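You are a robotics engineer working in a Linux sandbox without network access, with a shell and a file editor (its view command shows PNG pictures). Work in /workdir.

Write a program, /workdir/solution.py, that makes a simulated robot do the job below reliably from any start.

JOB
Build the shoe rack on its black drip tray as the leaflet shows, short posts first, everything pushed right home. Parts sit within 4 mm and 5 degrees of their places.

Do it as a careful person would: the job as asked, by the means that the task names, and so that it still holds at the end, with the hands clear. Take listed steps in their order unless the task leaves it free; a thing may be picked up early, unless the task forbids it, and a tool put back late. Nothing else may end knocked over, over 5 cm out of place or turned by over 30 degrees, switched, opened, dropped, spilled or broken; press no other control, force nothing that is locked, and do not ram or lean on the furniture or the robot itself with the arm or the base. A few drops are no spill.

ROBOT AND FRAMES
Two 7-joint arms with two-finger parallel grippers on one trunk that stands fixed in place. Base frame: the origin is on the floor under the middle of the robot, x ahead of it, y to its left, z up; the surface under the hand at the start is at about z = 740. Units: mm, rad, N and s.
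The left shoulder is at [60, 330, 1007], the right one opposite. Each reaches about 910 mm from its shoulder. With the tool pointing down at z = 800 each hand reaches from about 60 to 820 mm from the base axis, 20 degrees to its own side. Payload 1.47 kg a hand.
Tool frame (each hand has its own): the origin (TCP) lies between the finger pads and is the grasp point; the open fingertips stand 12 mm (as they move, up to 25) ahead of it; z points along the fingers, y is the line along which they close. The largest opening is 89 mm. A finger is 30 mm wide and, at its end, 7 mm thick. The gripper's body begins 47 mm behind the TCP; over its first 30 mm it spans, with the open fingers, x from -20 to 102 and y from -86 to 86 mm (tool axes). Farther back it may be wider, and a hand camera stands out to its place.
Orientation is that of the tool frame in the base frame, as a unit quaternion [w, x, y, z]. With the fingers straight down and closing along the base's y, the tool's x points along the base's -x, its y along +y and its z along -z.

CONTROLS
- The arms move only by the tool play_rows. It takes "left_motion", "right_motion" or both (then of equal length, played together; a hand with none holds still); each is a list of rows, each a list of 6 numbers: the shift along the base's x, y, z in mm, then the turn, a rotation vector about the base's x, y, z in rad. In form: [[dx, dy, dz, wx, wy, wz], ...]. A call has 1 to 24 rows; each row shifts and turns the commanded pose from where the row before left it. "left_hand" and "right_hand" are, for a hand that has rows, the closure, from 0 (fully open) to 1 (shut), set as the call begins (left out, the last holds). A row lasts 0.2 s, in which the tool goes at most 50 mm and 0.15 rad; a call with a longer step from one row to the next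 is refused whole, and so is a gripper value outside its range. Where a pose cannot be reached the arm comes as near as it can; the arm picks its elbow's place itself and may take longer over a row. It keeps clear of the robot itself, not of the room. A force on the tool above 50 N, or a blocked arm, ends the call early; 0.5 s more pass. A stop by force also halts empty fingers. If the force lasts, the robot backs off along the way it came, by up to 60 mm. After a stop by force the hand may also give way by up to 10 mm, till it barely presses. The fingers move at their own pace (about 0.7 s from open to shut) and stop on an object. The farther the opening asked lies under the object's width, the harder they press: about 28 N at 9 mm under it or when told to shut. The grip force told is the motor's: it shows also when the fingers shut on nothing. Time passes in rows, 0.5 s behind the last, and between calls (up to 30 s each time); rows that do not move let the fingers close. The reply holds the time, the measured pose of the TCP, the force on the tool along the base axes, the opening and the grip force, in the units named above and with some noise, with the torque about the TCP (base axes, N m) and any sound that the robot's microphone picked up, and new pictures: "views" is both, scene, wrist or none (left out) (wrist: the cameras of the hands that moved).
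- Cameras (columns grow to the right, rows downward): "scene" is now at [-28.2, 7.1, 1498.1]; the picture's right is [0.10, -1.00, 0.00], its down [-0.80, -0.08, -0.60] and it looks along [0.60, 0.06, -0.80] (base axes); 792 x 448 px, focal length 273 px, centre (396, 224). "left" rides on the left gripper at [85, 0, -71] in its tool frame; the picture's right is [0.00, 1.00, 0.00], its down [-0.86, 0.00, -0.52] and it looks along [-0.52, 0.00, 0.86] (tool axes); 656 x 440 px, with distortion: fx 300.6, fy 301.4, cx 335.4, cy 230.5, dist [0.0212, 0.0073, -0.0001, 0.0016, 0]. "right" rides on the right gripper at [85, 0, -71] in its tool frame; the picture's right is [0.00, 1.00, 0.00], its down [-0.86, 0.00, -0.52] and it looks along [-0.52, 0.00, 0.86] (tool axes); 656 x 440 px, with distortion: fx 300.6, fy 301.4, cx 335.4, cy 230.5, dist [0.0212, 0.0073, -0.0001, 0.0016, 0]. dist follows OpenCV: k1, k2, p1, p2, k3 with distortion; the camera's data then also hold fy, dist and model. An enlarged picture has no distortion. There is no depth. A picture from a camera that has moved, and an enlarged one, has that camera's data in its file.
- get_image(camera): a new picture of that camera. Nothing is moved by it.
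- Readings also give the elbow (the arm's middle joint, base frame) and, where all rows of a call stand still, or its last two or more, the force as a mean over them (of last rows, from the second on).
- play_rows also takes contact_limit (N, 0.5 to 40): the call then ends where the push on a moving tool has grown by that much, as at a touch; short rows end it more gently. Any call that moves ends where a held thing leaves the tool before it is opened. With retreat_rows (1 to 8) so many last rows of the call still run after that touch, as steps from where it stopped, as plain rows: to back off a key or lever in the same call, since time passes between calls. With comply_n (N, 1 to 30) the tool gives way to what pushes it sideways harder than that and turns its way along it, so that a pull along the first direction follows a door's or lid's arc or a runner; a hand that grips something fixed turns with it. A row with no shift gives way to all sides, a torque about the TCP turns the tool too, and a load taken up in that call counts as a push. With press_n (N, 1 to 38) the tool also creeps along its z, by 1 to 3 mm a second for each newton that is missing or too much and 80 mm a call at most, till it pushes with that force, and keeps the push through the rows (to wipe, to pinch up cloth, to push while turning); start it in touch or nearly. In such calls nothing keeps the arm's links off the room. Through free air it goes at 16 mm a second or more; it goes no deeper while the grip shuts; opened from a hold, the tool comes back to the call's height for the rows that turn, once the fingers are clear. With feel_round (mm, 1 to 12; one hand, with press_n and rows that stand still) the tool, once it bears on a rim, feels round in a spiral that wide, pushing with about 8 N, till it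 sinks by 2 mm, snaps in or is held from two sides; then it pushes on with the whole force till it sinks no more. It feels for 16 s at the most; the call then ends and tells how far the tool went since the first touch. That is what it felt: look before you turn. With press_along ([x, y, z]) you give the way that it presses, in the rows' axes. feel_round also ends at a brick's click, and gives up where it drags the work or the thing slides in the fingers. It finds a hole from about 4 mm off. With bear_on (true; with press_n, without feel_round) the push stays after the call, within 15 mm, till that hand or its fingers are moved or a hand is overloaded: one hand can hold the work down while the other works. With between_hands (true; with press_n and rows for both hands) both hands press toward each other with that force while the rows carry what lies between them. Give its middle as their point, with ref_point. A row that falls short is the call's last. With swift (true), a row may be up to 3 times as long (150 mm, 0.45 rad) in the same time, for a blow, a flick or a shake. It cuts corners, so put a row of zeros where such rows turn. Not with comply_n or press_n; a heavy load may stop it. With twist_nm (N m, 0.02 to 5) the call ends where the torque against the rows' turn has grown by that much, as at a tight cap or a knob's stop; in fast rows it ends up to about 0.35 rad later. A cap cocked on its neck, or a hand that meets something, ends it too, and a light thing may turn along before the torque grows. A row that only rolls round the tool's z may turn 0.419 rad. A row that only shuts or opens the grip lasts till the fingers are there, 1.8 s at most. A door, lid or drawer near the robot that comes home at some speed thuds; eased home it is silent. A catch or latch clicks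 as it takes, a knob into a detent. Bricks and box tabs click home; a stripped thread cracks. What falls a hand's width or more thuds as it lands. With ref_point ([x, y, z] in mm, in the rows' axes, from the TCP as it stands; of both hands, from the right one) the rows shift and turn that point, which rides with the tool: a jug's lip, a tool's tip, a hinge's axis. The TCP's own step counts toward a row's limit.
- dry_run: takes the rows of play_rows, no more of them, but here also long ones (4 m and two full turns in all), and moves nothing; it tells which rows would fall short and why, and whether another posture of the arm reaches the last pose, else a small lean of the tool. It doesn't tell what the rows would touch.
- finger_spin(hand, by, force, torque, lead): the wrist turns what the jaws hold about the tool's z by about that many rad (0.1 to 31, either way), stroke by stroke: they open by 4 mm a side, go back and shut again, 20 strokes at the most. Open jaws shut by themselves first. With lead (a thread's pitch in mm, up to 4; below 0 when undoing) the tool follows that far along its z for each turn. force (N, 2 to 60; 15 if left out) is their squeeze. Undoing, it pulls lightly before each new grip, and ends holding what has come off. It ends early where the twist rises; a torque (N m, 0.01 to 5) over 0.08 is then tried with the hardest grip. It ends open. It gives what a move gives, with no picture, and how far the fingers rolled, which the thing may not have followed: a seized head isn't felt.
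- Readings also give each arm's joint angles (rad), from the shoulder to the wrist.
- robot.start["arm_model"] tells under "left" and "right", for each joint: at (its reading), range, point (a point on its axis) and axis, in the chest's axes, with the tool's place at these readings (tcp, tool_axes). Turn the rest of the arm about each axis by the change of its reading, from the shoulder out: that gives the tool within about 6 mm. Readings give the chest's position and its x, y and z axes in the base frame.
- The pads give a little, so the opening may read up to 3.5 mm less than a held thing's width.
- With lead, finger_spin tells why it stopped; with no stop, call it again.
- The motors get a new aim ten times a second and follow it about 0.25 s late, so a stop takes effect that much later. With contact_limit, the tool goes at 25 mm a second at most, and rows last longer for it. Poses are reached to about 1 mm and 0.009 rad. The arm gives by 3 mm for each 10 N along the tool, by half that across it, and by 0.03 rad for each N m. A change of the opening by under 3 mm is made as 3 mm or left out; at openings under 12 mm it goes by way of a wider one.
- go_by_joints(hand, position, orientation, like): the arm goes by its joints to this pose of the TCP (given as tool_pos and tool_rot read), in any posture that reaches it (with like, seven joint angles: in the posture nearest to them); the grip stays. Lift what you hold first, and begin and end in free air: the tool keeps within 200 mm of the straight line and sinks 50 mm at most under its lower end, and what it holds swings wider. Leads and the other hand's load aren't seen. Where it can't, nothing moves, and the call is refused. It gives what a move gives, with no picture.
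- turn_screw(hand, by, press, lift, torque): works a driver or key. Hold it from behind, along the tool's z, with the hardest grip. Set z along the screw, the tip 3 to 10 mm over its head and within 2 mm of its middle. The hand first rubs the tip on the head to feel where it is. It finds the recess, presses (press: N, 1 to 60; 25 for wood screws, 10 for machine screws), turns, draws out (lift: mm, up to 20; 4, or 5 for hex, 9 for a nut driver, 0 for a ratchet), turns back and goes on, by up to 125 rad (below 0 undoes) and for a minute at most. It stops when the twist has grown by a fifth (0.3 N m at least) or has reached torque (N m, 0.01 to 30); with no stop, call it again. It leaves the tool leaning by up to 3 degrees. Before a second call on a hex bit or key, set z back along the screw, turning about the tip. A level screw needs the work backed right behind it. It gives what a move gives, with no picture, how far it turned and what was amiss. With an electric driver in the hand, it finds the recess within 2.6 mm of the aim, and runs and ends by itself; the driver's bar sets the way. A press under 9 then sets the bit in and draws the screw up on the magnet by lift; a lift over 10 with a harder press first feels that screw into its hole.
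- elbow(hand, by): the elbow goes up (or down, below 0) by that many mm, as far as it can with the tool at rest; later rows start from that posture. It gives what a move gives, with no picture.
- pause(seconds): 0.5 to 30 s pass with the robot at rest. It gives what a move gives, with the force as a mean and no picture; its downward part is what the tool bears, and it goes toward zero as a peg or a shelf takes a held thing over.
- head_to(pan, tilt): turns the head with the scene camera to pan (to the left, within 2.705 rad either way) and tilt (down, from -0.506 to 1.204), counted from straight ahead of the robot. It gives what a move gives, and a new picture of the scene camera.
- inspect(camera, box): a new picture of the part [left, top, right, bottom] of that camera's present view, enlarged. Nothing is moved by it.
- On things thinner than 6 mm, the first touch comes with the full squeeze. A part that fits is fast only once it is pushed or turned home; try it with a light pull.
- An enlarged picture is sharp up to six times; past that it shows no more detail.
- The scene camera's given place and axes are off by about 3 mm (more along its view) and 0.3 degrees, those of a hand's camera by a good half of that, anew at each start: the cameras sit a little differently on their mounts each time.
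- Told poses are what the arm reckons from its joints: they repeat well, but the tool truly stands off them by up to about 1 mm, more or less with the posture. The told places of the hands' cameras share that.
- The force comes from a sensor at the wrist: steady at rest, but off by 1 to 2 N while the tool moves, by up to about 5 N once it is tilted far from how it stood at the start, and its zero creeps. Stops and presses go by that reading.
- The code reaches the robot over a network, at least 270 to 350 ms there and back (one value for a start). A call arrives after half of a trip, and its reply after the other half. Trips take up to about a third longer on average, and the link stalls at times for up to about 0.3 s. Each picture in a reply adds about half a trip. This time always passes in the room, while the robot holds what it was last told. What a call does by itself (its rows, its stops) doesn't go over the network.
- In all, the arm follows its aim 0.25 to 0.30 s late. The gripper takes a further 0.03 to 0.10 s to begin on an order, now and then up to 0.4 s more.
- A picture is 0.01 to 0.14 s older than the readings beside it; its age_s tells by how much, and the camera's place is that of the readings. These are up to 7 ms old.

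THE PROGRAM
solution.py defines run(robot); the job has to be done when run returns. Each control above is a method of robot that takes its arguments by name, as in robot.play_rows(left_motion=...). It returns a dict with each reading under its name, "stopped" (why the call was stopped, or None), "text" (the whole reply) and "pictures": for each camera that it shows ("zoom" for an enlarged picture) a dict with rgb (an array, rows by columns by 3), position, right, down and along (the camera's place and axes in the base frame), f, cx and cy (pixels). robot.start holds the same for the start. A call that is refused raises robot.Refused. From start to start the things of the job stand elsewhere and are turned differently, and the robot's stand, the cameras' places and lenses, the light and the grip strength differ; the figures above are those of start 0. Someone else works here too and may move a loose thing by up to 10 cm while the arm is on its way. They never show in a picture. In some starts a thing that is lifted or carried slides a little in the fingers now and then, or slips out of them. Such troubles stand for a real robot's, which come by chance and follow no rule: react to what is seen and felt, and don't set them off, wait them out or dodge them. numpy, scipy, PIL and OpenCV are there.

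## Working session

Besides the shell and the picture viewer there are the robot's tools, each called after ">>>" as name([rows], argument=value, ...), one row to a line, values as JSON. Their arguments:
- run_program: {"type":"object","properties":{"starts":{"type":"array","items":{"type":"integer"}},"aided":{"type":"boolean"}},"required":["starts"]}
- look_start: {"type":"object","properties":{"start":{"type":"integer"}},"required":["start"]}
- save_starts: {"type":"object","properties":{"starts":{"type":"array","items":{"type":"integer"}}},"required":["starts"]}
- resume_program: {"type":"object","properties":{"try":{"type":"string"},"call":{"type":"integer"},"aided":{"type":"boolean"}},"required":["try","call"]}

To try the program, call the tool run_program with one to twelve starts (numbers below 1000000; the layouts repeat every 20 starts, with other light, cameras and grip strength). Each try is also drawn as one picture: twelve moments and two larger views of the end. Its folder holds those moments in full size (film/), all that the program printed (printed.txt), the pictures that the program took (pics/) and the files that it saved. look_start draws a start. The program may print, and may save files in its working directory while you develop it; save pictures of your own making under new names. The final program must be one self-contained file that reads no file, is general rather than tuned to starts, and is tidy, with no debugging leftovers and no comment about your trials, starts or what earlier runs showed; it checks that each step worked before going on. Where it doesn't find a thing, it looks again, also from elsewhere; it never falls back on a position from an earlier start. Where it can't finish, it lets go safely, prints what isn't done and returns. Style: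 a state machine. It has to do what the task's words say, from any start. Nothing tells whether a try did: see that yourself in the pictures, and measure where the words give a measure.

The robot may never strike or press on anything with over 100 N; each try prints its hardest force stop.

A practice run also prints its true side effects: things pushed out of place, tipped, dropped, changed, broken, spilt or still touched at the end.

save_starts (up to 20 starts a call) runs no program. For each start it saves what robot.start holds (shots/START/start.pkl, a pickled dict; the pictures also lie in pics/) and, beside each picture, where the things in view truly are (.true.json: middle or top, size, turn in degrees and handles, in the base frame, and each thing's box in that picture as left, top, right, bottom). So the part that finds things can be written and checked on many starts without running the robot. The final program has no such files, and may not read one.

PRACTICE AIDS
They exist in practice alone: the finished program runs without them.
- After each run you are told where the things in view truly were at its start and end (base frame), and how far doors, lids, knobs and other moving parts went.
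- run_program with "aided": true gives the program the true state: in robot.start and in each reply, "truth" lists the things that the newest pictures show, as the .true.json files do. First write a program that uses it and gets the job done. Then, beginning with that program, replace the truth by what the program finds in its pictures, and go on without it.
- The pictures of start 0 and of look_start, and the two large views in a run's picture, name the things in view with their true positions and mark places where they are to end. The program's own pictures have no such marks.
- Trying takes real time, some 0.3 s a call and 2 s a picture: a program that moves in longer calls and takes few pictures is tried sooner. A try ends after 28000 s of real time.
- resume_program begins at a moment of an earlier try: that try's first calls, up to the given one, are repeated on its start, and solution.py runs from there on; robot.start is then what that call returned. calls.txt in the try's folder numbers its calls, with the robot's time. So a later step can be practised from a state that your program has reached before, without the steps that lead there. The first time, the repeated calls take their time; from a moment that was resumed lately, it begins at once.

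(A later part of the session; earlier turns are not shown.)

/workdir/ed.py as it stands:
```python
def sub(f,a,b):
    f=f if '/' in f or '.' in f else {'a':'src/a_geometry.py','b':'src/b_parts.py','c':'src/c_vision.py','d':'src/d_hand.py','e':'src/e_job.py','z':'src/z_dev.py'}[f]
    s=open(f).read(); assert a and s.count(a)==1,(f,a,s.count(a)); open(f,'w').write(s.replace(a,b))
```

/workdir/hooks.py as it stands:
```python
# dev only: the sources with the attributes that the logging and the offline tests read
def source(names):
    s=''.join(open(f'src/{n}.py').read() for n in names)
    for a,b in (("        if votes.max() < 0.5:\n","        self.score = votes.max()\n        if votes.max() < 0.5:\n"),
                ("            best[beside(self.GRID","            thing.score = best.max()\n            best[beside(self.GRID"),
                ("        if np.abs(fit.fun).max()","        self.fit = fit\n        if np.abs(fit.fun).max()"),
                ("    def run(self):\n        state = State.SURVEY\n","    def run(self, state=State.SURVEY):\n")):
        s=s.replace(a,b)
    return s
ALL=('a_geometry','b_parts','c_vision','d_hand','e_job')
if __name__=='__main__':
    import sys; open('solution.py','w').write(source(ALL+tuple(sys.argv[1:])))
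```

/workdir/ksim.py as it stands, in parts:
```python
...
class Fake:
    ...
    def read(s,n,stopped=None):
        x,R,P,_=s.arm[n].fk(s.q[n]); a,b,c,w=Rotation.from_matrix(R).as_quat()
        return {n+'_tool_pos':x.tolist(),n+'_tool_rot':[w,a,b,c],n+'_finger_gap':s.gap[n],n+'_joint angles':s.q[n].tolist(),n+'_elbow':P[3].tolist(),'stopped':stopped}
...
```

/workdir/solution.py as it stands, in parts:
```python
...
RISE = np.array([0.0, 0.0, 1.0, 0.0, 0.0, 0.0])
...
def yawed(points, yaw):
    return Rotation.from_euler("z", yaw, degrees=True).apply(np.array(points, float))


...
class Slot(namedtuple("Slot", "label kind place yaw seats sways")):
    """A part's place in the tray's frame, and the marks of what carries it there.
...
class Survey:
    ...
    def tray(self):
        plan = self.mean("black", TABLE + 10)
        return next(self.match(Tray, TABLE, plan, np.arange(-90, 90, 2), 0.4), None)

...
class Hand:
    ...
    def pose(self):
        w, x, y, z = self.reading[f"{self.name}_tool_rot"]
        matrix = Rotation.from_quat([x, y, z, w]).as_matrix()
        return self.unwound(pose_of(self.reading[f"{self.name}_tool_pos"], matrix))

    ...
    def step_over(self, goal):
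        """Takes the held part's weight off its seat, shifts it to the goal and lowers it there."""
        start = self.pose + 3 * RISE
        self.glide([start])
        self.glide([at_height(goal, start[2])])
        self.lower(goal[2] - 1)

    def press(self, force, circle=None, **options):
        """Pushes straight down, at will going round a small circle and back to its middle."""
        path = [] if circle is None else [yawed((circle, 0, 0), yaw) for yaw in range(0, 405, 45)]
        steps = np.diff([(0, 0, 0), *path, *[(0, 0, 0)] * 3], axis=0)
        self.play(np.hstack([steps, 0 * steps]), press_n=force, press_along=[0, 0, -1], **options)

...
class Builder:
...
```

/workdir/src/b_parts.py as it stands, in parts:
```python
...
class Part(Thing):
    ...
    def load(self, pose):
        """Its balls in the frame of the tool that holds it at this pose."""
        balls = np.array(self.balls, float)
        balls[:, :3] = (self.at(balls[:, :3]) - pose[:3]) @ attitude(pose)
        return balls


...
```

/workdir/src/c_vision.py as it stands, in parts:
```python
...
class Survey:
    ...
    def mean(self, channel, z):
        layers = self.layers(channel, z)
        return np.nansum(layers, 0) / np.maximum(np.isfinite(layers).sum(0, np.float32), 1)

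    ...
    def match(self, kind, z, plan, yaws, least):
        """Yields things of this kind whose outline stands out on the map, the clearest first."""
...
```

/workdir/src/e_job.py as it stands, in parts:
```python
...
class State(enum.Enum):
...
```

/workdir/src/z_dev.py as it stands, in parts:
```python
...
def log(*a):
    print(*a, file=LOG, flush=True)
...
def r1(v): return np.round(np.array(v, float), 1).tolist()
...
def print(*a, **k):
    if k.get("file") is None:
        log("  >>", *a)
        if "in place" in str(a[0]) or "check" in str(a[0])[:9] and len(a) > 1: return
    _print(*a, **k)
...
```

```bash
cd /workdir && cat > tmp/sd_stats.py <<'EOF'
import glob,re,collections,os
C=collections.Counter(); ex=collections.defaultdict(list)
for f in sorted(glob.glob('runs/0[12]*/log.txt')):
    run=f.split('/')[1]
    if int(run[:3])<15: continue
    label=None; st=None; n8=0; blocks=[]
    L=open(f).read().split('\n')
    i=0
    for k,l in enumerate(L):
        m=re.match(r'  move (.*?) (left|right) Hold',l)
        if m: label=m.group(1)
        m=re.match(r'\[\d+s #(\d+)\] (\w+)',l)
        if m:
            if st=='seat':
                kind='tube' if 'tube' in label else 'rail' if 'rail' in label else 'post' if 'post' in label else 'none'
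                if kind=='rail': kind=label.split()[0]+' rail'
                if kind=='post': kind=' '.join(label.split()[-2:])
                C[kind,n8,tr]+=1
                if n8: ex[kind,n8,tr].append(f'{run}#{n0}')
            st=m.group(2); n8=0; tr=False; n0=m.group(1)
        if "'press_n': 8" in l: n8+=1
        if 'TROUBLE' in l: tr=True
for k in sorted(C): print(k,C[k],ex[k][:8])
EOF
python3 tmp/sd_stats.py
```

```text
('long post', 0, False) 283 []
('long post', 1, False) 10 ['017_start10#393', '018_start0#441', '018_start11#383', '019_start201#417', '022_start331#374', '022_start441#410', '022_start447#371', '022_start453#370']
('long post', 4, True) 1 ['020_start331#460']
('lower rail', 0, False) 141 []
('lower rail', 1, False) 7 ['017_start8#248', '018_start0#203', '019_start207#202', '020_start326#196', '022_start331#198', '022_start454#196', '027_start608#198']
('lower rail', 4, False) 2 ['022_start450#793', '027_start607#277']
('lower rail', 4, True) 1 ['027_start607#198']
('none', 0, False) 22 []
('none', 0, True) 1 []
('none', 4, True) 1 ['026_start450#462']
('short post', 0, False) 97 []
('short post', 1, False) 106 ['017_start10#167', '017_start11#118', '017_start12#120', '017_start12#171', '017_start14#119', '017_start14#144', '017_start6#120', '017_start6#147']
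('short post', 2, False) 78 ['017_start12#95', '017_start12#145', '017_start14#170', '017_start6#95', '017_start7#92', '017_start7#117', '017_start7#168', '017_start8#142']
('short post', 3, False) 11 ['017_start11#142', '017_start14#93', '017_start8#115', '020_start329#114', '027_start600#166', '027_start602#91', '027_start615#117', '027_start615#168']
('short post', 4, True) 2 ['029_start1001#175', '029_start1001#256']
('tube', 0, False) 423 []
('tube', 0, True) 6 []
('upper rail', 0, False) 136 []
('upper rail', 1, False) 2 ['018_start16#671', '020_start336#461']
('upper rail', 4, True) 3 ['019_start203#499', '019_start205#546', '019_start218#493']
```

```bash
cd /workdir && cat > tmp/sd2.py <<'EOF'
import glob,re,collections,os,sys,pickle,numpy as np
pat=sys.argv[1]; want=sys.argv[2]
for f in sorted(glob.glob(f'runs/{pat}/log.txt')):
    run=f.split('/')[1]
    T={t['n']:t for t in pickle.load(open(f'runs/{run}/trace.pkl','rb'))}
    label=None; st=None; zs=[]
    for l in open(f):
        m=re.match(r'  move (.*?) (left|right) Hold\(flip=(\d+), tilt=(-?\d+)',l)
        if m: label=m.group(1); hand=m.group(2); tilt=m.group(4)
        m=re.match(r'\[\d+s #(\d+)\] (\w+)',l)
        if m:
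            if st=='seat' and want in label and zs:
                z1=zs[-1][1]
                print(run[4:],label[:10],hand[0],tilt,' '.join(f'{z-z1:.1f}' for n,z in zs), '#',zs[0][0])
            st=m.group(2); zs=[]
        m=re.match(r'    #(\d+) play_rows .* -> z ([\d.]+)',l)
        if m: zs.append((int(m.group(1)),float(m.group(2))))
EOF
python3 tmp/sd2.py '027*' 'short post'; python3 tmp/sd2.py '029*' 'short post'
```

```text
start600 far right  r 22 0.0 0.0 # 95
start600 far left s l 12 21.0 19.8 0.3 0.0 # 117
start600 near right l 22 19.7 19.4 0.0 0.0 # 142
start600 near left  l 12 12.9 12.1 10.7 0.2 0.0 # 168
start602 far right  l 22 18.0 17.2 16.1 1.4 0.0 # 93
start602 far left s l 12 19.4 0.0 0.0 # 119
start602 near right l 32 21.1 0.1 0.0 # 143
start602 near left  l 12 20.5 19.9 3.4 0.0 # 168
start606 far right  l 22 19.9 19.9 0.0 0.0 # 94
start606 far left s l 12 19.4 0.0 0.0 # 119
start606 near right l 22 0.1 0.0 # 143
start606 near left  l 12 21.0 0.1 0.0 # 167
start607 far right  r 32 0.0 0.0 # 95
start607 far left s l 22 21.4 21.4 1.5 0.0 # 117
start607 near right l 22 17.1 0.1 0.0 # 141
start607 near left  l 32 22.3 20.4 8.7 0.0 # 167
start608 far right  r 22 19.4 19.8 0.0 0.0 # 94
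start608 far left s l 12 19.5 19.5 0.0 0.0 # 118
start608 near right r 22 20.0 13.3 0.1 0.0 # 143
start608 near left  l 12 20.6 20.0 5.9 0.0 # 169
start609 far right  r 22 14.5 0.0 0.0 # 97
start609 far left s l 22 12.4 0.0 # 122
start609 near right r 22 19.5 0.1 0.0 # 145
start609 near left  l 32 16.9 15.9 1.6 0.0 # 170
start611 far right  r 22 0.0 0.0 # 96
start611 far left s l 12 16.6 0.1 0.0 # 119
start611 near right r 22 19.8 0.0 0.0 # 143
start611 near left  l 22 21.1 1.0 0.0 # 170
start612 far right  r 32 0.1 0.0 # 98
start612 far left s l 22 20.0 19.8 0.0 0.0 # 122
start612 near right r 22 20.4 0.0 0.0 # 148
start612 near left  l 12 20.2 0.1 0.0 # 174
start615 far right  r 22 19.6 0.0 0.0 # 95
start615 far left s l 12 20.9 20.9 19.9 3.4 0.0 # 119
start615 near right l 22 0.1 0.0 # 145
start615 near left  l 22 21.5 21.3 19.8 4.8 0.0 # 170
start616 far right  r 22 20.4 0.0 0.0 # 97
start616 far left s l 12 20.3 18.8 0.1 0.0 # 122
start616 near right r 22 13.1 0.0 # 147
start616 near left  l 22 20.0 0.0 0.0 # 171
start617 far right  r 22 0.1 0.0 # 94
start617 far left s l 12 20.3 19.9 0.0 0.0 # 116
start617 near right r 22 19.6 0.1 0.0 # 141
start617 near left  l 12 20.2 19.8 4.3 0.0 # 166
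start619 far right  r 22 15.3 0.0 0.0 # 101
start619 far left s l 22 19.3 19.4 0.0 0.0 # 126
start619 near right r 22 20.6 15.1 0.0 0.0 # 151
start619 near left  l 22 14.9 13.1 12.0 1.2 0.0 # 179
start1001 far right  r 22 0.0 0.0 # 100
start1001 far left s l 12 22.2 21.5 20.2 4.4 0.0 # 125
start1001 near right r 22 19.2 0.1 0.0 # 152
start1001 near left  l 12 5.5 5.1 5.1 4.6 0.0 # 177
start1001 near left  l 22 4.5 4.7 4.7 4.6 0.0 # 258
start1001 near left  r 22 19.0 0.0 0.0 # 336
start1004 far right  r 22 20.1 0.1 0.0 # 94
start1004 far left s l 12 19.6 20.0 2.8 0.0 # 117
start1004 near right r 22 0.0 0.0 # 143
start1004 near left  l 22 22.0 21.5 16.9 4.9 0.0 # 168
start1014 far right  r 22 0.0 0.0 # 96
start1014 far left s l 22 19.4 19.7 0.0 0.0 # 120
start1014 near right r 22 0.1 0.0 # 145
start1014 near left  l 22 13.7 0.0 # 169
```

```bash
cd /workdir && cat > tmp/sd3.py <<'EOF'
import glob,re,collections,os,sys,pickle,numpy as np
rows=[]
for f in sorted(glob.glob('runs/02[0-9]*/log.txt')):
    run=f.split('/')[1]
    try: T={t['n']:t for t in pickle.load(open(f'runs/{run}/trace.pkl','rb'))}
    except Exception: continue
    label=None; st=None; zs=[]
    for l in open(f):
        m=re.match(r'  move (.*?) (left|right) Hold\(flip=(\d+), tilt=(-?\d+).*?\) (\[.*?\]) (-?\d+) Spin\(turn=(\d+).*-> (\[.*?\]) Spin\(turn=(\d+)',l)
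        if m: label=m.group(1); hand=m.group(2); tilt=int(m.group(4))
        m=re.match(r'  tray (\[.*?\]) (-?[\d.]+) goal (\[.*?\])',l)
        if m: goal=np.array(eval(m.group(3)))
        m=re.match(r'\[\d+s #(\d+)\] (\w+)',l)
        if m:
            if st=='seat' and 'short post' in label and zs:
                n0=zs[0][0]; t=T[n0-1]; 
                if t['truth']:
                    P=[x for x in t['truth'] if 'post' in x['name']]; Y=[x for x in t['truth'] if 'tray' in x['name']]
                    if P and Y:
                        p=min(P,key=lambda x:np.linalg.norm(np.array(x['centre'])-t['pose'][:3])); y=Y[0]
                        a=np.radians(y['yaw']); R=np.array([[np.cos(a),-np.sin(a)],[np.sin(a),np.cos(a)]])
                        S=[np.array(y['centre'][:2])+R@np.array(c) for c in ((98,160),(98,-160),(-98,160),(-98,-160),(160,98),(160,-98),(-160,98),(-160,-98))]
                        s=min(S,key=lambda s:np.linalg.norm(s-goal[:2]))
                        h=np.radians(t['pose'][3]); H=np.array([[np.cos(h),np.sin(h)],[-np.sin(h),np.cos(h)]])
                        e=np.array(p['centre'][:2])-s
                        rows.append((run,label[:10],hand[0],tilt,e,H@e,goal[:2]-s,len(zs),p.get('tilt'),t['pose'][3],T[n0]['pose'][:2]-t['pose'][:2]))
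            st=m.group(2); zs=[]
        m=re.match(r'    #(\d+) play_rows .* -> z ([\d.]+)',l)
        if m: zs.append((int(m.group(1)),float(m.group(2))))
print(len(rows))
G=collections.defaultdict(list)
for r in rows: G[r[1],r[2]].append(r)
np.set_printoptions(precision=1,suppress=True)
for k,v in sorted(G.items()):
    print(k,len(v),'base',np.mean([r[4] for r in v],0),np.std([r[4] for r in v],0),'hand',np.mean([r[5] for r in v],0),np.std([r[5] for r in v],0),'goal-s',np.mean([r[6] for r in v],0),np.std([r[6] for r in v],0),'tilt',np.mean([r[8] or 0 for r in v]).round(1),'head',np.mean([r[9] for r in v]).round(),'drift',np.mean([r[10] for r in v],0),'presses',np.mean([r[7]-2 for r in v]).round(1))
EOF
python3 tmp/sd3.py
```

```text
158
('far left s', 'l') 39 base [0.5 0. ] [1.4 1.3] hand [0.4 0.3] [1.3 1.4] goal-s [0.4 0.1] [1.4 1.4] tilt 0.3 head -34.0 drift [-0.1 -0.1] presses 1.6
('far right ', 'l') 2 base [1.7 1. ] [0.3 0. ] hand [1.1 1.4] [0.4 0.7] goal-s [-0.   1.5] [0.4 0. ] tilt 0.0 head -18.0 drift [-0.8 -0.4] presses 2.5
('far right ', 'r') 37 base [-0.1 -0.1] [1.1 0.9] hand [-0.1 -0.1] [1.2 0.8] goal-s [-0.  0.] [1.1 1. ] tilt 0.1 head 34.0 drift [-0.1  0.1] presses 0.6
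('near left ', 'l') 21 base [0.3 0.9] [1.9 1.8] hand [-0.4  0.5] [2.  1.9] goal-s [0.2 0.5] [1.8 1.2] tilt 0.3 head -60.0 drift [-0.1 -0.4] presses 1.7
('near left ', 'r') 20 base [ 0.  -0.5] [1.3 0.9] hand [-0.6 -0.2] [1.  1.1] goal-s [ 0.1 -0.1] [1.  0.6] tilt 0.2 head 73.0 drift [-0.2  0.2] presses 1.0
('near right', 'l') 11 base [-0.2  0.5] [1.1 1.2] hand [-0.4  0.2] [1.1 1.3] goal-s [ 0.3 -0.1] [1.2 1. ] tilt 0.4 head -55.0 drift [-0.1 -0.1] presses 1.0
('near right', 'r') 28 base [0.1 0.2] [1.1 0.9] hand [0.2 0.1] [0.7 1.2] goal-s [-0.1  0.1] [1.1 0.9] tilt 0.2 head 43.0 drift [-0.2  0. ] presses 1.1
```

```bash
cd /workdir && cp -r src old/src_029 && cat > tmp/e73.py <<'EOF'
from ed import sub
sub('e','''        for search in ({"circle": 0}, {"circle": 1.5}, {"circle": 3}, {"feel_round": 4}):
            if hand.pose[2] < pose[2] + slide + place.proud:
                return True
            hand.press(8, **search)
        return hand.pose[2] < pose[2] + slide + place.proud
''','''        return any(hand.pose[2] < pose[2] + slide + place.proud for _ in hand.probe(pose))
''')
sub('e','''Lowers the held part, and works it in if it sticks; returns whether it is in.''','''Lowers the held part, and works it in if it sticks; returns whether it is in.''')
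sub('d','''    def step_over(self, goal):
        """Takes the held part's weight off its seat, shifts it to the goal and lowers it there."""
        start = self.pose + 3 * RISE
''','''    def step_over(self, goal, lift=3):
        """Takes the held part's weight off its seat, shifts it to the goal and lowers it there."""
        start = self.pose + lift * RISE
''')
sub('d','''    def open_to(self, opening):
''','''    def probe(self, goal):
        """Feels for the held part's seat ever farther round the goal, and yields before each try.

        Dragged far under load, a part would only swing in the fingers, so it is set down anew.
        """
        for circle in (0, 1.5):
            yield
            self.press(8, circle)
        for yaw in (0, 180, 60, 240, 120, 300):
            yield
            self.step_over(goal + (*yawed((2.5, 0, 0), yaw), 0, 0, 0), 5)
            self.press(8, 1)
        yield
        self.step_over(goal, 5)
        self.press(8, feel_round=4)
        yield

    def open_to(self, opening):
''')
EOF
python3 -c "exec(open('tmp/e73.py').read())" && cat > src/x_err.py <<'EOF'

# experiment: deliberate aim errors
ERR_SIZE, ERR_SLOTS = 3.0, 6
_entry = Slot.entry
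_k = [0]
def entry(self, tray, seen):
    part, pinch = _entry(self, tray, seen)
    if self.kind is not Tube:
        _k[0] += 1
        a = 137.5 * _k[0] + 1000 * tray.middle[0]
        e = yawed((ERR_SIZE, 0, 0), a % 360)
        part.middle += e
        log("  ERR", r1(e))
    return part, pinch
Slot.entry = entry
_init = Builder.__init__
def init(self, robot):
    _init(self, robot)
    self.todo = self.todo[:ERR_SLOTS]
Builder.__init__ = init
EOF
cat build.sh; tail -50 src/z_dev.py; ./build.sh z_dev x_err && python3 -c "import ast;ast.parse(open('solution.py').read())"
```

```text
#!/bin/bash
if [ -n "$1" ]; then python3 hooks.py "$@"; else cat src/{a_geometry,b_parts,c_vision,d_hand,e_job}.py > solution.py; fi
python3 -c "import solution"; wc -l solution.py
for _s in State:
    if _s is not State.DONE: wrap_state(_s.value)
_walls = Picture.cradle_walls
def cradle_walls(self, rail):
    v = _walls(self, rail); log(f"    #{NCALL[0]} walls {v:.2f}"); WALLS.append(round(float(v), 2)); return v
WALLS = []
Picture.cradle_walls = cradle_walls
_take = Hand.take_over
def take_over(self, other, part, width):
    log(f"    #{NCALL[0]} take_over {self.name}", r1(self.pose), near_truth(part), other.reading[other.name + "_force"])
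    _take(self, other, part, width)
    log(f"    #{NCALL[0]} taken gap {self.opening}", near_truth(part), self.reading[self.name + "_force"], self.reading[self.name + "_torque"])
Hand.take_over = take_over
_loc = Hand.locate
def locate(self, mark, *a):
    p = _loc(self, mark, *a); log("  >>    check", np.round(p - mark.point, 1)); return p
Hand.locate = locate
def wrap_insert(name):
    f = getattr(Builder, name)
    def g(self, place, spin):
        pose = place.stance(self.move.hold, spin)
        log(" ", name, "at", r1(pose), "shift", r1(yawed(place.middle - self.move.goal.middle, -self.tray.yaw)[:2]), "yaw", round(wrap(place.yaw - self.move.goal.yaw), 1), "pinch", round(self.move.pinch, 1))
        ok = f(self, place, spin)
        log("  height", round(self.move.hand.pose[2] - pose[2], 1), "pose off", r1(wrap(self.move.hand.pose - pose)))
        return ok
    setattr(Builder, name, g)
wrap_insert("set_down"); wrap_insert("lay_in")
_print = print
def print(*a, **k):
    if k.get("file") is None:
        log("  >>", *a)
        if "in place" in str(a[0]) or "check" in str(a[0])[:9] and len(a) > 1: return
    _print(*a, **k)
RESUME = None
def run(robot):
    ROBOT[0] = robot
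    try:
        if RESUME is None:
            Builder(robot).run()
        else:
            NCALL[0], name, blob = RESUME
            B = thaw(pickle.loads(zlib.decompress(base64.b64decode(blob))), {})
            for h in B.hands: h.bystanders = B.bystanders
            if not hasattr(B, "doubted"): B.doubted = []
            for h in B.hands: h.reading.update({k: v for k, v in robot.start.items() if k != "pictures"})
            B.run(State(name))
    except Exception:
        log(traceback.format_exc()); _print(traceback.format_exc()[-900:])
    dump()
    _print("clock", CLOCK[0], "calls", NCALL[0])
1671 solution.py
```

```bash
cd /workdir && python3 - <<'EOF'
s=open('src/x_err.py').read()
s=s[:s.index('_init = Builder.__init__')]+'''_plan = Builder.plan
def plan(self):
    return State.FINISH if len(self.built) >= ERR_SLOTS else _plan(self)
Builder.plan = plan
'''
open('src/x_err.py','w').write(s)
EOF
./build.sh z_dev x_err
```

```text
1670 solution.py
```

>>> run_program(starts=[1001,607,615,602,1014,1004], aided=true)

```text
start 1001: the program ran to its end; ended at 1470 s after 813 calls; force stops 0; side effects: none; picture: runs/030_start1001/film.png
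truly, at the start (base frame, mm): rack drip tray middle [535.0, 3.0, 754.0], turned -96.0 degrees; short post middle [317.0, 125.0, 775.0], turned -86.0 degrees; short post middle [320.0, 80.0, 775.0], turned -86.0 degrees; short post middle [323.0, 36.0, 775.0], turned -86.0 degrees; short post middle [326.0, -8.0, 775.0], turned -86.0 degrees; side rail middle [489.0, 248.0, 762.0], turned -85.0 degrees; side rail middle [482.0, 309.0, 762.0], turned -90.0 degrees; shelf tube middle [458.0, -265.0, 760.0], turned 1.0 degrees; shelf tube middle [459.0, -308.0, 760.0], turned 1.0 degrees; shelf tube middle [459.0, -351.0, 760.0], turned 1.0 degrees; long post middle [305.0, 302.0, 815.0], turned -86.0 degrees; long post middle [308.0, 258.0, 815.0], turned -86.0 degrees; long post middle [311.0, 214.0, 815.0], turned -86.0 degrees; long post middle [314.0, 169.0, 815.0], turned -86.0 degrees; side rail middle [457.0, 392.0, 762.0], turned -92.0 degrees; side rail middle [519.0, 459.0, 762.0], turned 87.0 degrees
truly, at the end (base frame, mm): rack drip tray middle [533.0, 2.0, 754.0], turned -97.0 degrees; short post middle [317.0, 125.0, 775.0], turned -86.0 degrees; short post middle [320.0, 80.0, 775.0], turned -86.0 degrees; short post middle [323.0, 36.0, 775.0], turned -86.0 degrees; short post middle [636.0, -155.0, 765.0], turned -41.0 degrees; side rail middle [489.0, 248.0, 762.0], turned -85.0 degrees; side rail middle [482.0, 309.0, 762.0], turned -90.0 degrees; shelf tube middle [458.0, -265.0, 760.0], turned 1.0 degrees; shelf tube middle [459.0, -308.0, 760.0], turned 1.0 degrees; shelf tube middle [459.0, -351.0, 760.0], turned 1.0 degrees; long post middle [305.0, 302.0, 815.0], turned -86.0 degrees; long post middle [308.0, 258.0, 815.0], turned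 -86.0 degrees; long post middle [311.0, 214.0, 815.0], turned -86.0 degrees; long post middle [314.0, 169.0, 815.0], turned -86.0 degrees; side rail middle [457.0, 392.0, 762.0], turned -92.0 degrees; side rail middle [519.0, 459.0, 762.0], turned 87.0 degrees
check: the far right short post is not to be seen in its place
count_posts: a short post is not to be seen in the holder
fetch: nothing is to be seen where expected at [327.  -6. 810.]
count_posts: a short post is not to be seen in the holder
fetch: nothing is to be seen where expected at [329.  -9. 810.]
fetch: nothing is to be seen where expected at [329.  -8. 810.]
count_posts: a short post is not to be seen in the holder
count_posts: a short post is not to be seen in the holder
count_posts: a short post is not to be seen in the holder
count_posts: a short post is not to be seen in the holder
fetch: nothing is to be seen where expected at [327.  -6. 810.]
count_posts: a short post is not to be seen in the holder
fetch: nothing is to be seen where expected at [327.  -8. 810.]
fetch: nothing is to be seen where expected at [329.  -9. 810.]
Not done: far right short post, far left short post, near right short post, near left short post, lower right rail, lower left rail, lower far tube, lower middle tube, lower near tube, far right long post, far left long post, near right long post, near left long post, upper right rail, upper left rail, upper far tube, upper middle tube, upper near tube, top tier upright
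clock 1469.8 calls 813

start 607: the program ran to its end; ended at 1358 s after 769 calls; force stops 0; side effects: none; picture: runs/030_start607/film.png
truly, at the start (base frame, mm): rack drip tray middle [658.0, 167.0, 754.0], turned -96.0 degrees; short post middle [437.0, 159.0, 775.0], turned -98.0 degrees; short post middle [431.0, 115.0, 775.0], turned -98.0 degrees; short post middle [424.0, 71.0, 775.0], turned -98.0 degrees; short post middle [418.0, 27.0, 775.0], turned -98.0 degrees; side rail middle [625.0, 399.0, 762.0], turned -87.0 degrees; side rail middle [669.0, 462.0, 762.0], turned -89.0 degrees; shelf tube middle [658.0, -115.0, 760.0], turned -6.0 degrees; shelf tube middle [654.0, -158.0, 760.0], turned -6.0 degrees; shelf tube middle [650.0, -200.0, 760.0], turned -6.0 degrees; long post middle [463.0, 335.0, 815.0], turned -98.0 degrees; long post middle [456.0, 291.0, 815.0], turned -98.0 degrees; long post middle [450.0, 247.0, 815.0], turned -98.0 degrees; long post middle [443.0, 203.0, 815.0], turned -98.0 degrees; side rail middle [684.0, 566.0, 762.0], turned -79.0 degrees; side rail middle [502.0, 706.0, 762.0], turned 86.0 degrees
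truly, at the end (base frame, mm): rack drip tray middle [663.0, 169.0, 754.0], turned -95.0 degrees; short post middle [437.0, 159.0, 775.0], turned -98.0 degrees; short post middle [431.0, 115.0, 775.0], turned -98.0 degrees; short post middle [726.0, -4.0, 779.0], turned -66.0 degrees; short post middle [748.0, 2.0, 779.0], turned -111.0 degrees; side rail middle [625.0, 399.0, 762.0], turned -87.0 degrees; side rail middle [669.0, 462.0, 762.0], turned -89.0 degrees; shelf tube middle [658.0, -115.0, 760.0], turned -6.0 degrees; shelf tube middle [654.0, -158.0, 760.0], turned -6.0 degrees; shelf tube middle [650.0, -200.0, 760.0], turned -6.0 degrees; long post middle [463.0, 335.0, 815.0], turned -98.0 degrees; long post middle [456.0, 291.0, 815.0], turned -98.0 degrees; long post middle [450.0, 247.0, 815.0], turned -98.0 degrees; long post middle [443.0, 203.0, 815.0], turned -98.0 degrees; side rail middle [684.0, 566.0, 762.0], turned -79.0 degrees; side rail middle [502.0, 706.0, 762.0], turned 86.0 degrees
check: the far right short post is not to be seen in its place
fetch: nothing is to be seen where expected at [421.  30. 810.]
count_posts: a short post is not to be seen in the holder
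count_posts: a short post is not to be seen in the holder
count_posts: a short post is not to be seen in the holder
count_posts: a short post is not to be seen in the holder
fetch: nothing is to be seen where expected at [421.  30. 810.]
count_posts: a short post is not to be seen in the holder
fetch: the fingers did not close on the short post
fetch: the fingers did not close on the short post
count_posts: a short post is not to be seen in the holder
fetch: the fingers did not close on the short post
count_posts: a short post is not to be seen in the holder
count_posts: a short post is not to be seen in the holder
Not done: far left short post, near right short post, near left short post, lower right rail, lower left rail, lower far tube, lower middle tube, lower near tube, far right long post, far left long post, near right long post, near left long post, upper right rail, upper left rail, upper far tube, upper middle tube, upper near tube, top tier upright
clock 1357.4 calls 769

start 615: the program ran to its end; ended at 1218 s after 712 calls; force stops 0; side effects: none; picture: runs/030_start615/film.png
truly, at the start (base frame, mm): rack drip tray middle [582.0, 102.0, 754.0], turned -89.0 degrees; short post middle [394.0, 178.0, 775.0], turned -91.0 degrees; short post middle [393.0, 134.0, 775.0], turned -91.0 degrees; short post middle [392.0, 89.0, 775.0], turned -91.0 degrees; short post middle [392.0, 45.0, 775.0], turned -91.0 degrees; side rail middle [587.0, 343.0, 762.0], turned -91.0 degrees; side rail middle [595.0, 415.0, 762.0], turned -89.0 degrees; shelf tube middle [582.0, -155.0, 760.0], turned -3.0 degrees; shelf tube middle [580.0, -198.0, 760.0], turned -3.0 degrees; shelf tube middle [577.0, -241.0, 760.0], turned -3.0 degrees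; long post middle [397.0, 356.0, 815.0], turned -91.0 degrees; long post middle [396.0, 312.0, 815.0], turned -91.0 degrees; long post middle [395.0, 267.0, 815.0], turned -91.0 degrees; long post middle [395.0, 223.0, 815.0], turned -91.0 degrees; side rail middle [526.0, 474.0, 762.0], turned -89.0 degrees; side rail middle [522.0, 615.0, 762.0], turned 51.0 degrees
truly, at the end (base frame, mm): rack drip tray middle [580.0, 104.0, 754.0], turned -89.0 degrees; short post middle [394.0, 178.0, 775.0], turned -91.0 degrees; short post middle [393.0, 134.0, 775.0], turned -91.0 degrees; short post middle [392.0, 89.0, 775.0], turned -91.0 degrees; short post middle [683.0, -53.0, 794.0], turned -117.0 degrees; side rail middle [587.0, 343.0, 762.0], turned -91.0 degrees; side rail middle [595.0, 415.0, 762.0], turned -89.0 degrees; shelf tube middle [582.0, -155.0, 760.0], turned -3.0 degrees; shelf tube middle [580.0, -198.0, 760.0], turned -3.0 degrees; shelf tube middle [577.0, -241.0, 760.0], turned -3.0 degrees; long post middle [397.0, 356.0, 815.0], turned -91.0 degrees; long post middle [396.0, 312.0, 815.0], turned -91.0 degrees; long post middle [395.0, 267.0, 815.0], turned -91.0 degrees; long post middle [395.0, 223.0, 815.0], turned -91.0 degrees; side rail middle [526.0, 474.0, 762.0], turned -89.0 degrees; side rail middle [522.0, 615.0, 762.0], turned 51.0 degrees
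check: the far right short post is not to be seen in its place
count_posts: a short post is not to be seen in the holder
fetch: nothing is to be seen where expected at [394.  45. 810.]
count_posts: a short post is not to be seen in the holder
count_posts: a short post is not to be seen in the holder
fetch: nothing is to be seen where expected at [393.  43. 810.]
count_posts: a short post is not to be seen in the holder
count_posts: a short post is not to be seen in the holder
count_posts: a short post is not to be seen in the holder
count_posts: a short post is not to be seen in the holder
count_posts: a short post is not to be seen in the holder
count_posts: a short post is not to be seen in the holder
fetch: nothing is to be seen where expected at [394.  43. 810.]
count_posts: a short post is not to be seen in the holder
Not done: far right short post, far left short post, near right short post, near left short post, lower right rail, lower left rail, lower far tube, lower middle tube, lower near tube, far right long post, far left long post, near right long post, near left long post, upper right rail, upper left rail, upper far tube, upper middle tube, upper near tube, top tier upright
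clock 1218.2 calls 712

start 602: the program ran to its end; ended at 1523 s after 811 calls; force stops 0; side effects: none; picture: runs/030_start602/film.png
truly, at the start (base frame, mm): rack drip tray middle [486.0, 169.0, 754.0], turned -95.0 degrees; short post middle [294.0, 212.0, 775.0], turned -94.0 degrees; short post middle [291.0, 167.0, 775.0], turned -94.0 degrees; short post middle [288.0, 123.0, 775.0], turned -94.0 degrees; short post middle [284.0, 79.0, 775.0], turned -94.0 degrees; side rail middle [482.0, 395.0, 762.0], turned -90.0 degrees; side rail middle [645.0, 456.0, 762.0], turned -88.0 degrees; shelf tube middle [481.0, -112.0, 760.0], turned -24.0 degrees; shelf tube middle [463.0, -151.0, 760.0], turned -24.0 degrees; shelf tube middle [446.0, -190.0, 760.0], turned -24.0 degrees; long post middle [307.0, 389.0, 815.0], turned -94.0 degrees; long post middle [303.0, 345.0, 815.0], turned -94.0 degrees; long post middle [300.0, 301.0, 815.0], turned -94.0 degrees; long post middle [297.0, 256.0, 815.0], turned -94.0 degrees; side rail middle [438.0, 515.0, 762.0], turned 90.0 degrees; side rail middle [506.0, 642.0, 762.0], turned -62.0 degrees
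truly, at the end (base frame, mm): rack drip tray middle [485.0, 169.0, 754.0], turned -95.0 degrees; short post middle [294.0, 212.0, 775.0], turned -94.0 degrees; short post middle [569.0, 2.0, 779.0], turned -114.0 degrees; short post middle [597.0, 320.0, 779.0], turned -44.0 degrees; short post middle [686.0, -184.0, 748.0], turned -43.0 degrees; side rail middle [482.0, 395.0, 762.0], turned -90.0 degrees; side rail middle [645.0, 456.0, 762.0], turned -88.0 degrees; shelf tube middle [481.0, -112.0, 760.0], turned -24.0 degrees; shelf tube middle [463.0, -151.0, 760.0], turned -24.0 degrees; shelf tube middle [446.0, -190.0, 760.0], turned -24.0 degrees; long post middle [307.0, 389.0, 815.0], turned -94.0 degrees; long post middle [303.0, 345.0, 815.0], turned -94.0 degrees; long post middle [300.0, 301.0, 815.0], turned -94.0 degrees; long post middle [297.0, 256.0, 815.0], turned -94.0 degrees; side rail middle [438.0, 515.0, 762.0], turned 90.0 degrees; side rail middle [506.0, 642.0, 762.0], turned -62.0 degrees
check: the far right short post is not to be seen in its place
count_posts: a short post is not to be seen in the holder
fetch: nothing is to be seen where expected at [284.  80. 810.]
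count_posts: a short post is not to be seen in the holder
count_posts: a short post is not to be seen in the holder
fetch: nothing is to be seen where expected at [285.  80. 810.]
count_posts: a short post is not to be seen in the holder
fetch: nothing is to be seen where expected at [284.  80. 810.]
count_posts: a short post is not to be seen in the holder
count_posts: a short post is not to be seen in the holder
fetch: nothing is to be seen where expected at [284.  80. 810.]
count_posts: a short post is not to be seen in the holder
fetch: nothing is to be seen where expected at [285.  79. 810.]
count_posts: a short post is not to be seen in the holder
Not done: near right short post, near left short post, lower right rail, lower left rail, lower far tube, lower middle tube, lower near tube, far right long post, far left long post, near right long post, near left long post, upper right rail, upper left rail, upper far tube, upper middle tube, upper near tube, top tier upright
clock 1522.4 calls 811

start 1014: the program ran to its end; ended at 1532 s after 816 calls; force stops 0; side effects: none; picture: runs/030_start1014/film.png
truly, at the start (base frame, mm): rack drip tray middle [551.0, 53.0, 754.0], turned -92.0 degrees; short post middle [346.0, 23.0, 775.0], turned -96.0 degrees; short post middle [342.0, -22.0, 775.0], turned -96.0 degrees; short post middle [337.0, -66.0, 775.0], turned -96.0 degrees; short post middle [333.0, -110.0, 775.0], turned -96.0 degrees; side rail middle [575.0, 291.0, 762.0], turned -95.0 degrees; side rail middle [518.0, 362.0, 762.0], turned -92.0 degrees; shelf tube middle [503.0, -201.0, 760.0], turned 10.0 degrees; shelf tube middle [510.0, -244.0, 760.0], turned 10.0 degrees; shelf tube middle [518.0, -286.0,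 760.0], turned 10.0 degrees; long post middle [364.0, 200.0, 815.0], turned -96.0 degrees; long post middle [359.0, 155.0, 815.0], turned -96.0 degrees; long post middle [355.0, 111.0, 815.0], turned -96.0 degrees; long post middle [350.0, 67.0, 815.0], turned -96.0 degrees; side rail middle [493.0, 432.0, 762.0], turned -94.0 degrees; side rail middle [594.0, 553.0, 762.0], turned -116.0 degrees
truly, at the end (base frame, mm): rack drip tray middle [553.0, 55.0, 754.0], turned -91.0 degrees; short post middle [346.0, 23.0, 775.0], turned -96.0 degrees; short post middle [679.0, 15.0, 760.0], turned 64.0 degrees; short post middle [696.0, -156.0, 748.0], turned -42.0 degrees; short post middle [597.0, -158.0, 748.0], turned 92.0 degrees; side rail middle [575.0, 291.0, 762.0], turned -95.0 degrees; side rail middle [518.0, 362.0, 762.0], turned -92.0 degrees; shelf tube middle [503.0, -201.0, 760.0], turned 10.0 degrees; shelf tube middle [510.0, -244.0, 760.0], turned 10.0 degrees; shelf tube middle [518.0, -286.0, 760.0], turned 10.0 degrees; long post middle [364.0, 200.0, 815.0], turned -96.0 degrees; long post middle [359.0, 155.0, 815.0], turned -96.0 degrees; long post middle [355.0, 111.0, 815.0], turned -96.0 degrees; long post middle [350.0, 67.0, 815.0], turned -96.0 degrees; side rail middle [493.0, 432.0, 762.0], turned -94.0 degrees; side rail middle [594.0, 553.0, 762.0], turned -116.0 degrees
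check: the far right short post is not to be seen in its place
fetch: nothing is to be seen where expected at [341. -63. 810.]
check: the far right short post is not to be seen in its place
count_posts: a short post is not to be seen in the holder
fetch: nothing is to be seen where expected at [ 336. -111.  810.]
fetch: nothing is to be seen where expected at [340. -65. 810.]
count_posts: a short post is not to be seen in the holder
check: the far right short post is not to be seen in its place
count_posts: a short post is not to be seen in the holder
count_posts: a short post is not to be seen in the holder
fetch: the fingers did not close on the short post
count_posts: a short post is not to be seen in the holder
fetch: the fingers did not close on the short post
fetch: nothing is to be seen where expected at [ 335. -111.  810.]
Not done: far right short post, far left short post, near right short post, near left short post, lower right rail, lower left rail, lower far tube, lower middle tube, lower near tube, far right long post, far left long post, near right long post, near left long post, upper right rail, upper left rail, upper far tube, upper middle tube, upper near tube, top tier upright
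clock 1531.7 calls 816

start 1004: the program ran to its end; ended at 1627 s after 892 calls; force stops 0; side effects: none; picture: runs/030_start1004/film.png
truly, at the start (base frame, mm): rack drip tray middle [617.0, 63.0, 754.0], turned -89.0 degrees; short post middle [441.0, 172.0, 775.0], turned -88.0 degrees; short post middle [442.0, 127.0, 775.0], turned -88.0 degrees; short post middle [443.0, 83.0, 775.0], turned -88.0 degrees; short post middle [445.0, 38.0, 775.0], turned -88.0 degrees; side rail middle [609.0, 303.0, 762.0], turned -88.0 degrees; side rail middle [652.0, 369.0, 762.0], turned -88.0 degrees; shelf tube middle [554.0, -215.0, 760.0], turned 7.0 degrees; shelf tube middle [559.0, -258.0, 760.0], turned 7.0 degrees; shelf tube middle [563.0, -300.0, 760.0], turned 7.0 degrees; long post middle [436.0, 350.0, 815.0], turned -88.0 degrees; long post middle [438.0, 305.0, 815.0], turned -88.0 degrees; long post middle [439.0, 261.0, 815.0], turned -88.0 degrees; long post middle [440.0, 216.0, 815.0], turned -88.0 degrees; side rail middle [551.0, 462.0, 762.0], turned -101.0 degrees; side rail middle [682.0, 586.0, 762.0], turned -74.0 degrees
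truly, at the end (base frame, mm): rack drip tray middle [633.0, 82.0, 754.0], turned -83.0 degrees; short post middle [662.0, 145.0, 752.0], turned 145.0 degrees; short post middle [708.0, 295.0, 748.0], turned -66.0 degrees; short post middle [557.0, -90.0, 779.0], turned -81.0 degrees; short post middle [751.0, -64.0, 779.0], turned -105.0 degrees; side rail middle [607.0, 305.0, 762.0], turned -86.0 degrees; side rail middle [652.0, 369.0, 762.0], turned -88.0 degrees; shelf tube middle [554.0, -215.0, 760.0], turned 7.0 degrees; shelf tube middle [559.0, -258.0, 760.0], turned 7.0 degrees; shelf tube middle [563.0, -300.0, 760.0], turned 7.0 degrees; long post middle [437.0, 345.0, 815.0], turned -89.0 degrees; long post middle [438.0, 301.0, 815.0], turned -88.0 degrees; long post middle [439.0, 256.0, 815.0], turned -88.0 degrees; long post middle [439.0, 212.0, 815.0], turned -88.0 degrees; side rail middle [551.0, 462.0, 762.0], turned -101.0 degrees; side rail middle [682.0, 586.0, 762.0], turned -74.0 degrees
seat: the short post does not go into its seat
near left short post: not right home
check: the near left short post is not to be seen in its place
count_posts: a short post is not to be seen in the holder
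fetch: the fingers did not close on the short post
count_posts: a short post is not to be seen in the holder
count_posts: a short post is not to be seen in the holder
count_posts: a short post is not to be seen in the holder
fetch: the fingers did not close on the short post
fetch: the fingers did not close on the short post
count_posts: a short post is not to be seen in the holder
count_posts: a short post is not to be seen in the holder
count_posts: a short post is not to be seen in the holder
count_posts: a short post is not to be seen in the holder
Not done: near left short post, lower right rail, lower left rail, lower far tube, lower middle tube, lower near tube, far right long post, far left long post, near right long post, near left long post, upper right rail, upper left rail, upper far tube, upper middle tube, upper near tube, top tier upright
clock 1626.9 calls 892
```

```bash
cd /workdir && for r in 1001 615 607; do echo == $r; awk '/\] aim/{c++} c==1' runs/030_start$r/log.txt | grep -v sight | sed -e "s/play_rows //; s/stop=.*//; s/ T \[[^]]*\]//" | head -24 | cut -c1-170; done
```

```text
== 1001
[183s #96] aim
  ERR [2.0, 2.2, 0.0]
  tray [534.9, 3.5, 740.0] -6.0 goal [615.6, -165.8, 779.0]
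[187s #98] seat
  set_down at [613.9, -165.3, 806.7, 24.0, 22.0, 0.0] shift [1.8, 2.4] yaw 0.0 pinch 0.0
    #100 {'contact_limit': 2.5} -> z 829.1 xy [614.3, -165.1] F [0.3, -1.1, -0.8] gap 15.6 
    #101 {'press_n': 8} -> z 829.0 xy [614.3, -165.0] F [-3.0, -3.7, 7.2] gap 15.6 
    #102 {'press_n': 8} -> z 828.0 xy [614.4, -165.1] F [-1.8, -3.2, 7.2] gap 15.6 
    #105 {'contact_limit': 2.5} -> z 829.4 xy [616.2, -164.7] F [0.3, -1.0, -0.5] gap 15.6 
    #106 {'press_n': 8} -> z 828.8 xy [616.4, -164.8] F [-3.1, -3.0, 8.0] gap 15.6 
    #109 {'contact_limit': 2.5} -> z 829.1 xy [612.0, -164.8] F [0.8, -0.6, 0.2] gap 15.6 
    #110 {'press_n': 8} -> z 826.4 xy [613.5, -165.5] F [2.3, -2.3, 8.6] gap 15.6 
    #113 {'contact_limit': 2.5} -> z 825.0 xy [615.9, -163.7] F [0.7, -1.3, -0.3] gap 15.6 
    #114 {'press_n': 8} -> z 823.0 xy [617.2, -164.4] F [0.5, -4.6, 7.2] gap 15.6 
    #117 {'contact_limit': 2.5} -> z 826.0 xy [612.3, -166.3] F [0.6, -1.1, -0.2] gap 15.6 
    #118 {'press_n': 8} -> z 825.3 xy [613.5, -166.0] F [2.0, -1.9, 7.1] gap 15.6 
    #121 {'contact_limit': 2.5} -> z 825.4 xy [613.3, -163.7] F [0.3, -1.3, 0.3] gap 15.6 
    #122 {'press_n': 8} -> z 824.3 xy [614.8, -163.4] F [1.7, -2.9, 8.0] gap 15.6 
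    #125 {'contact_limit': 2.5} -> z 824.1 xy [615.7, -167.1] F [0.3, -0.7, 0.6] gap 15.6 
    #126 {'press_n': 8} -> z 823.3 xy [616.8, -165.7] F [0.9, -1.0, 6.4] gap 15.6 
    #129 {'contact_limit': 2.5} -> z 823.7 xy [614.3, -165.6] F [0.4, -0.8, 0.4] gap 15.6 
    #130 TEXT the right tool went since the first touch: [4.6, 1.6, -5.8] [-0.826, 0.915, 1.197, 2.018, -1.309, 0.686, 0.625]
    #130 {'press_n': 8, 'feel_round': 4} -> z 817.9 xy [619.2, -164.1] F [1.4, -0.7, -0.1] gap 16.0 
  height 11.2 pose off [5.3, 1.2, 11.2, 2.5, -0.0, -0.1]
== 615
[172s #91] aim
  ERR [-2.4, 1.8, 0.0]
  tray [585.4, 104.7, 740.0] 0.0 goal [683.4, -55.3, 779.0]
[176s #93] seat
  set_down at [678.8, -54.8, 806.7, 30.0, 22.0, 0.0] shift [-2.4, 1.8] yaw 0.0 pinch 0.0
    #95 {'contact_limit': 2.5} -> z 828.0 xy [679.5, -55.6] F [-0.2, -1.2, 1.3] gap 15.8 
    #96 {'press_n': 8} -> z 827.9 xy [679.9, -55.1] F [-0.9, -3.4, 8.4] gap 15.8 
    #97 {'press_n': 8} -> z 826.3 xy [680.9, -55.6] F [1.3, -2.7, 7.1] gap 15.8 
    #100 {'contact_limit': 2.5} -> z 827.1 xy [680.1, -54.7] F [-0.3, -0.4, 0.4] gap 15.8 
    #101 {'press_n': 8} -> z 826.5 xy [681.1, -54.7] F [-1.0, -3.3, 7.1] gap 15.8 
    #104 {'contact_limit': 2.5} -> z 826.2 xy [676.2, -53.2] F [-0.1, 0.1, 0.7] gap 15.5 
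    #105 {'press_n': 8} -> z 821.9 xy [675.6, -54.1] F [0.5, -1.2, 6.4] gap 15.5 
    #108 {'contact_limit': 2.5} -> z 823.6 xy [680.1, -52.6] F [-0.2, 0.0, 0.5] gap 15.5 
    #109 {'press_n': 8} -> z 816.7 xy [682.0, -53.3] F [0.6, -1.8, 6.8] gap 15.5 
  height 10.0 pose off [3.2, 1.5, 10.0, -0.1, 0.3, -0.1]
    #110 {'press_n': 14} -> z 816.4 xy [682.1, -53.4] F [-1.8, -4.0, 13.5] gap 15.5 
[210s #111] check
    #115 not found [683.4, -55.3, 814.0] score 0.38
    #117 not found [683.4, -55.3, 814.0] score 0.38
  TROUBLE the far right short post is not to be seen in its place
  >> check: the far right short post is not to be seen in its place
[216s #117] survey
  tray [585.4, 104.7, 740.0] 0.0 holder [400.0, 200.0, 740.0] 88.0 edge 725.0
   side rail [590.0, 348.0, 762.0] 180.0 0.89
== 607
[178s #91] aim
  ERR [0.2, 3.0, 0.0]
  tray [658.0, 167.9, 740.0] -6.0 goal [738.8, -1.5, 779.0]
[182s #93] seat
  set_down at [735.5, -1.2, 807.3, 39.0, 32.0, 0.0] shift [-0.1, 3.0] yaw 0.0 pinch 0.0
    #95 {'contact_limit': 2.5} -> z 829.9 xy [735.8, -1.7] F [0.0, -0.4, -0.1] gap 15.9 
    #96 {'press_n': 8} -> z 829.7 xy [736.3, -1.9] F [-2.7, -2.5, 7.7] gap 15.9 
    #97 {'press_n': 8} -> z 828.3 xy [737.1, -2.5] F [-1.4, -2.8, 7.6] gap 15.9 
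    #100 {'contact_limit': 2.5} -> z 829.2 xy [737.4, -0.4] F [0.1, -0.7, -0.4] gap 15.9 
    #101 {'press_n': 8} -> z 822.0 xy [738.5, -1.3] F [0.0, -3.5, 4.3] gap 15.9 
    #104 {'contact_limit': 2.5} -> z 827.8 xy [733.9, -0.9] F [0.6, -0.4, -0.2] gap 15.9 
    #105 {'press_n': 8} -> z 820.7 xy [734.4, -1.1] F [0.5, -1.8, 7.2] gap 15.9 
  height 13.4 pose off [-1.1, 0.1, 13.4, 0.2, 0.4, -0.1]
    #106 {'press_n': 14} -> z 820.4 xy [734.3, -1.2] F [-1.8, -3.6, 12.8] gap 15.9 
[210s #107] check
    #111 not found [738.8, -1.5, 814.0] score 0.45
    #113 not found [738.8, -1.5, 814.0] score 0.49
  TROUBLE the far right short post is not to be seen in its place
  >> check: the far right short post is not to be seen in its place
[216s #113] survey
  tray [658.0, 167.9, 740.0] -6.0 holder [444.0, 180.0, 740.0] 82.0 edge 773.0
   side rail [626.0, 404.0, 762.0] 183.0 0.85
   side rail [672.0, 466.0, 762.0] 180.0 0.82
   side rail [686.0, 572.0, 762.0] 192.0 0.78
```

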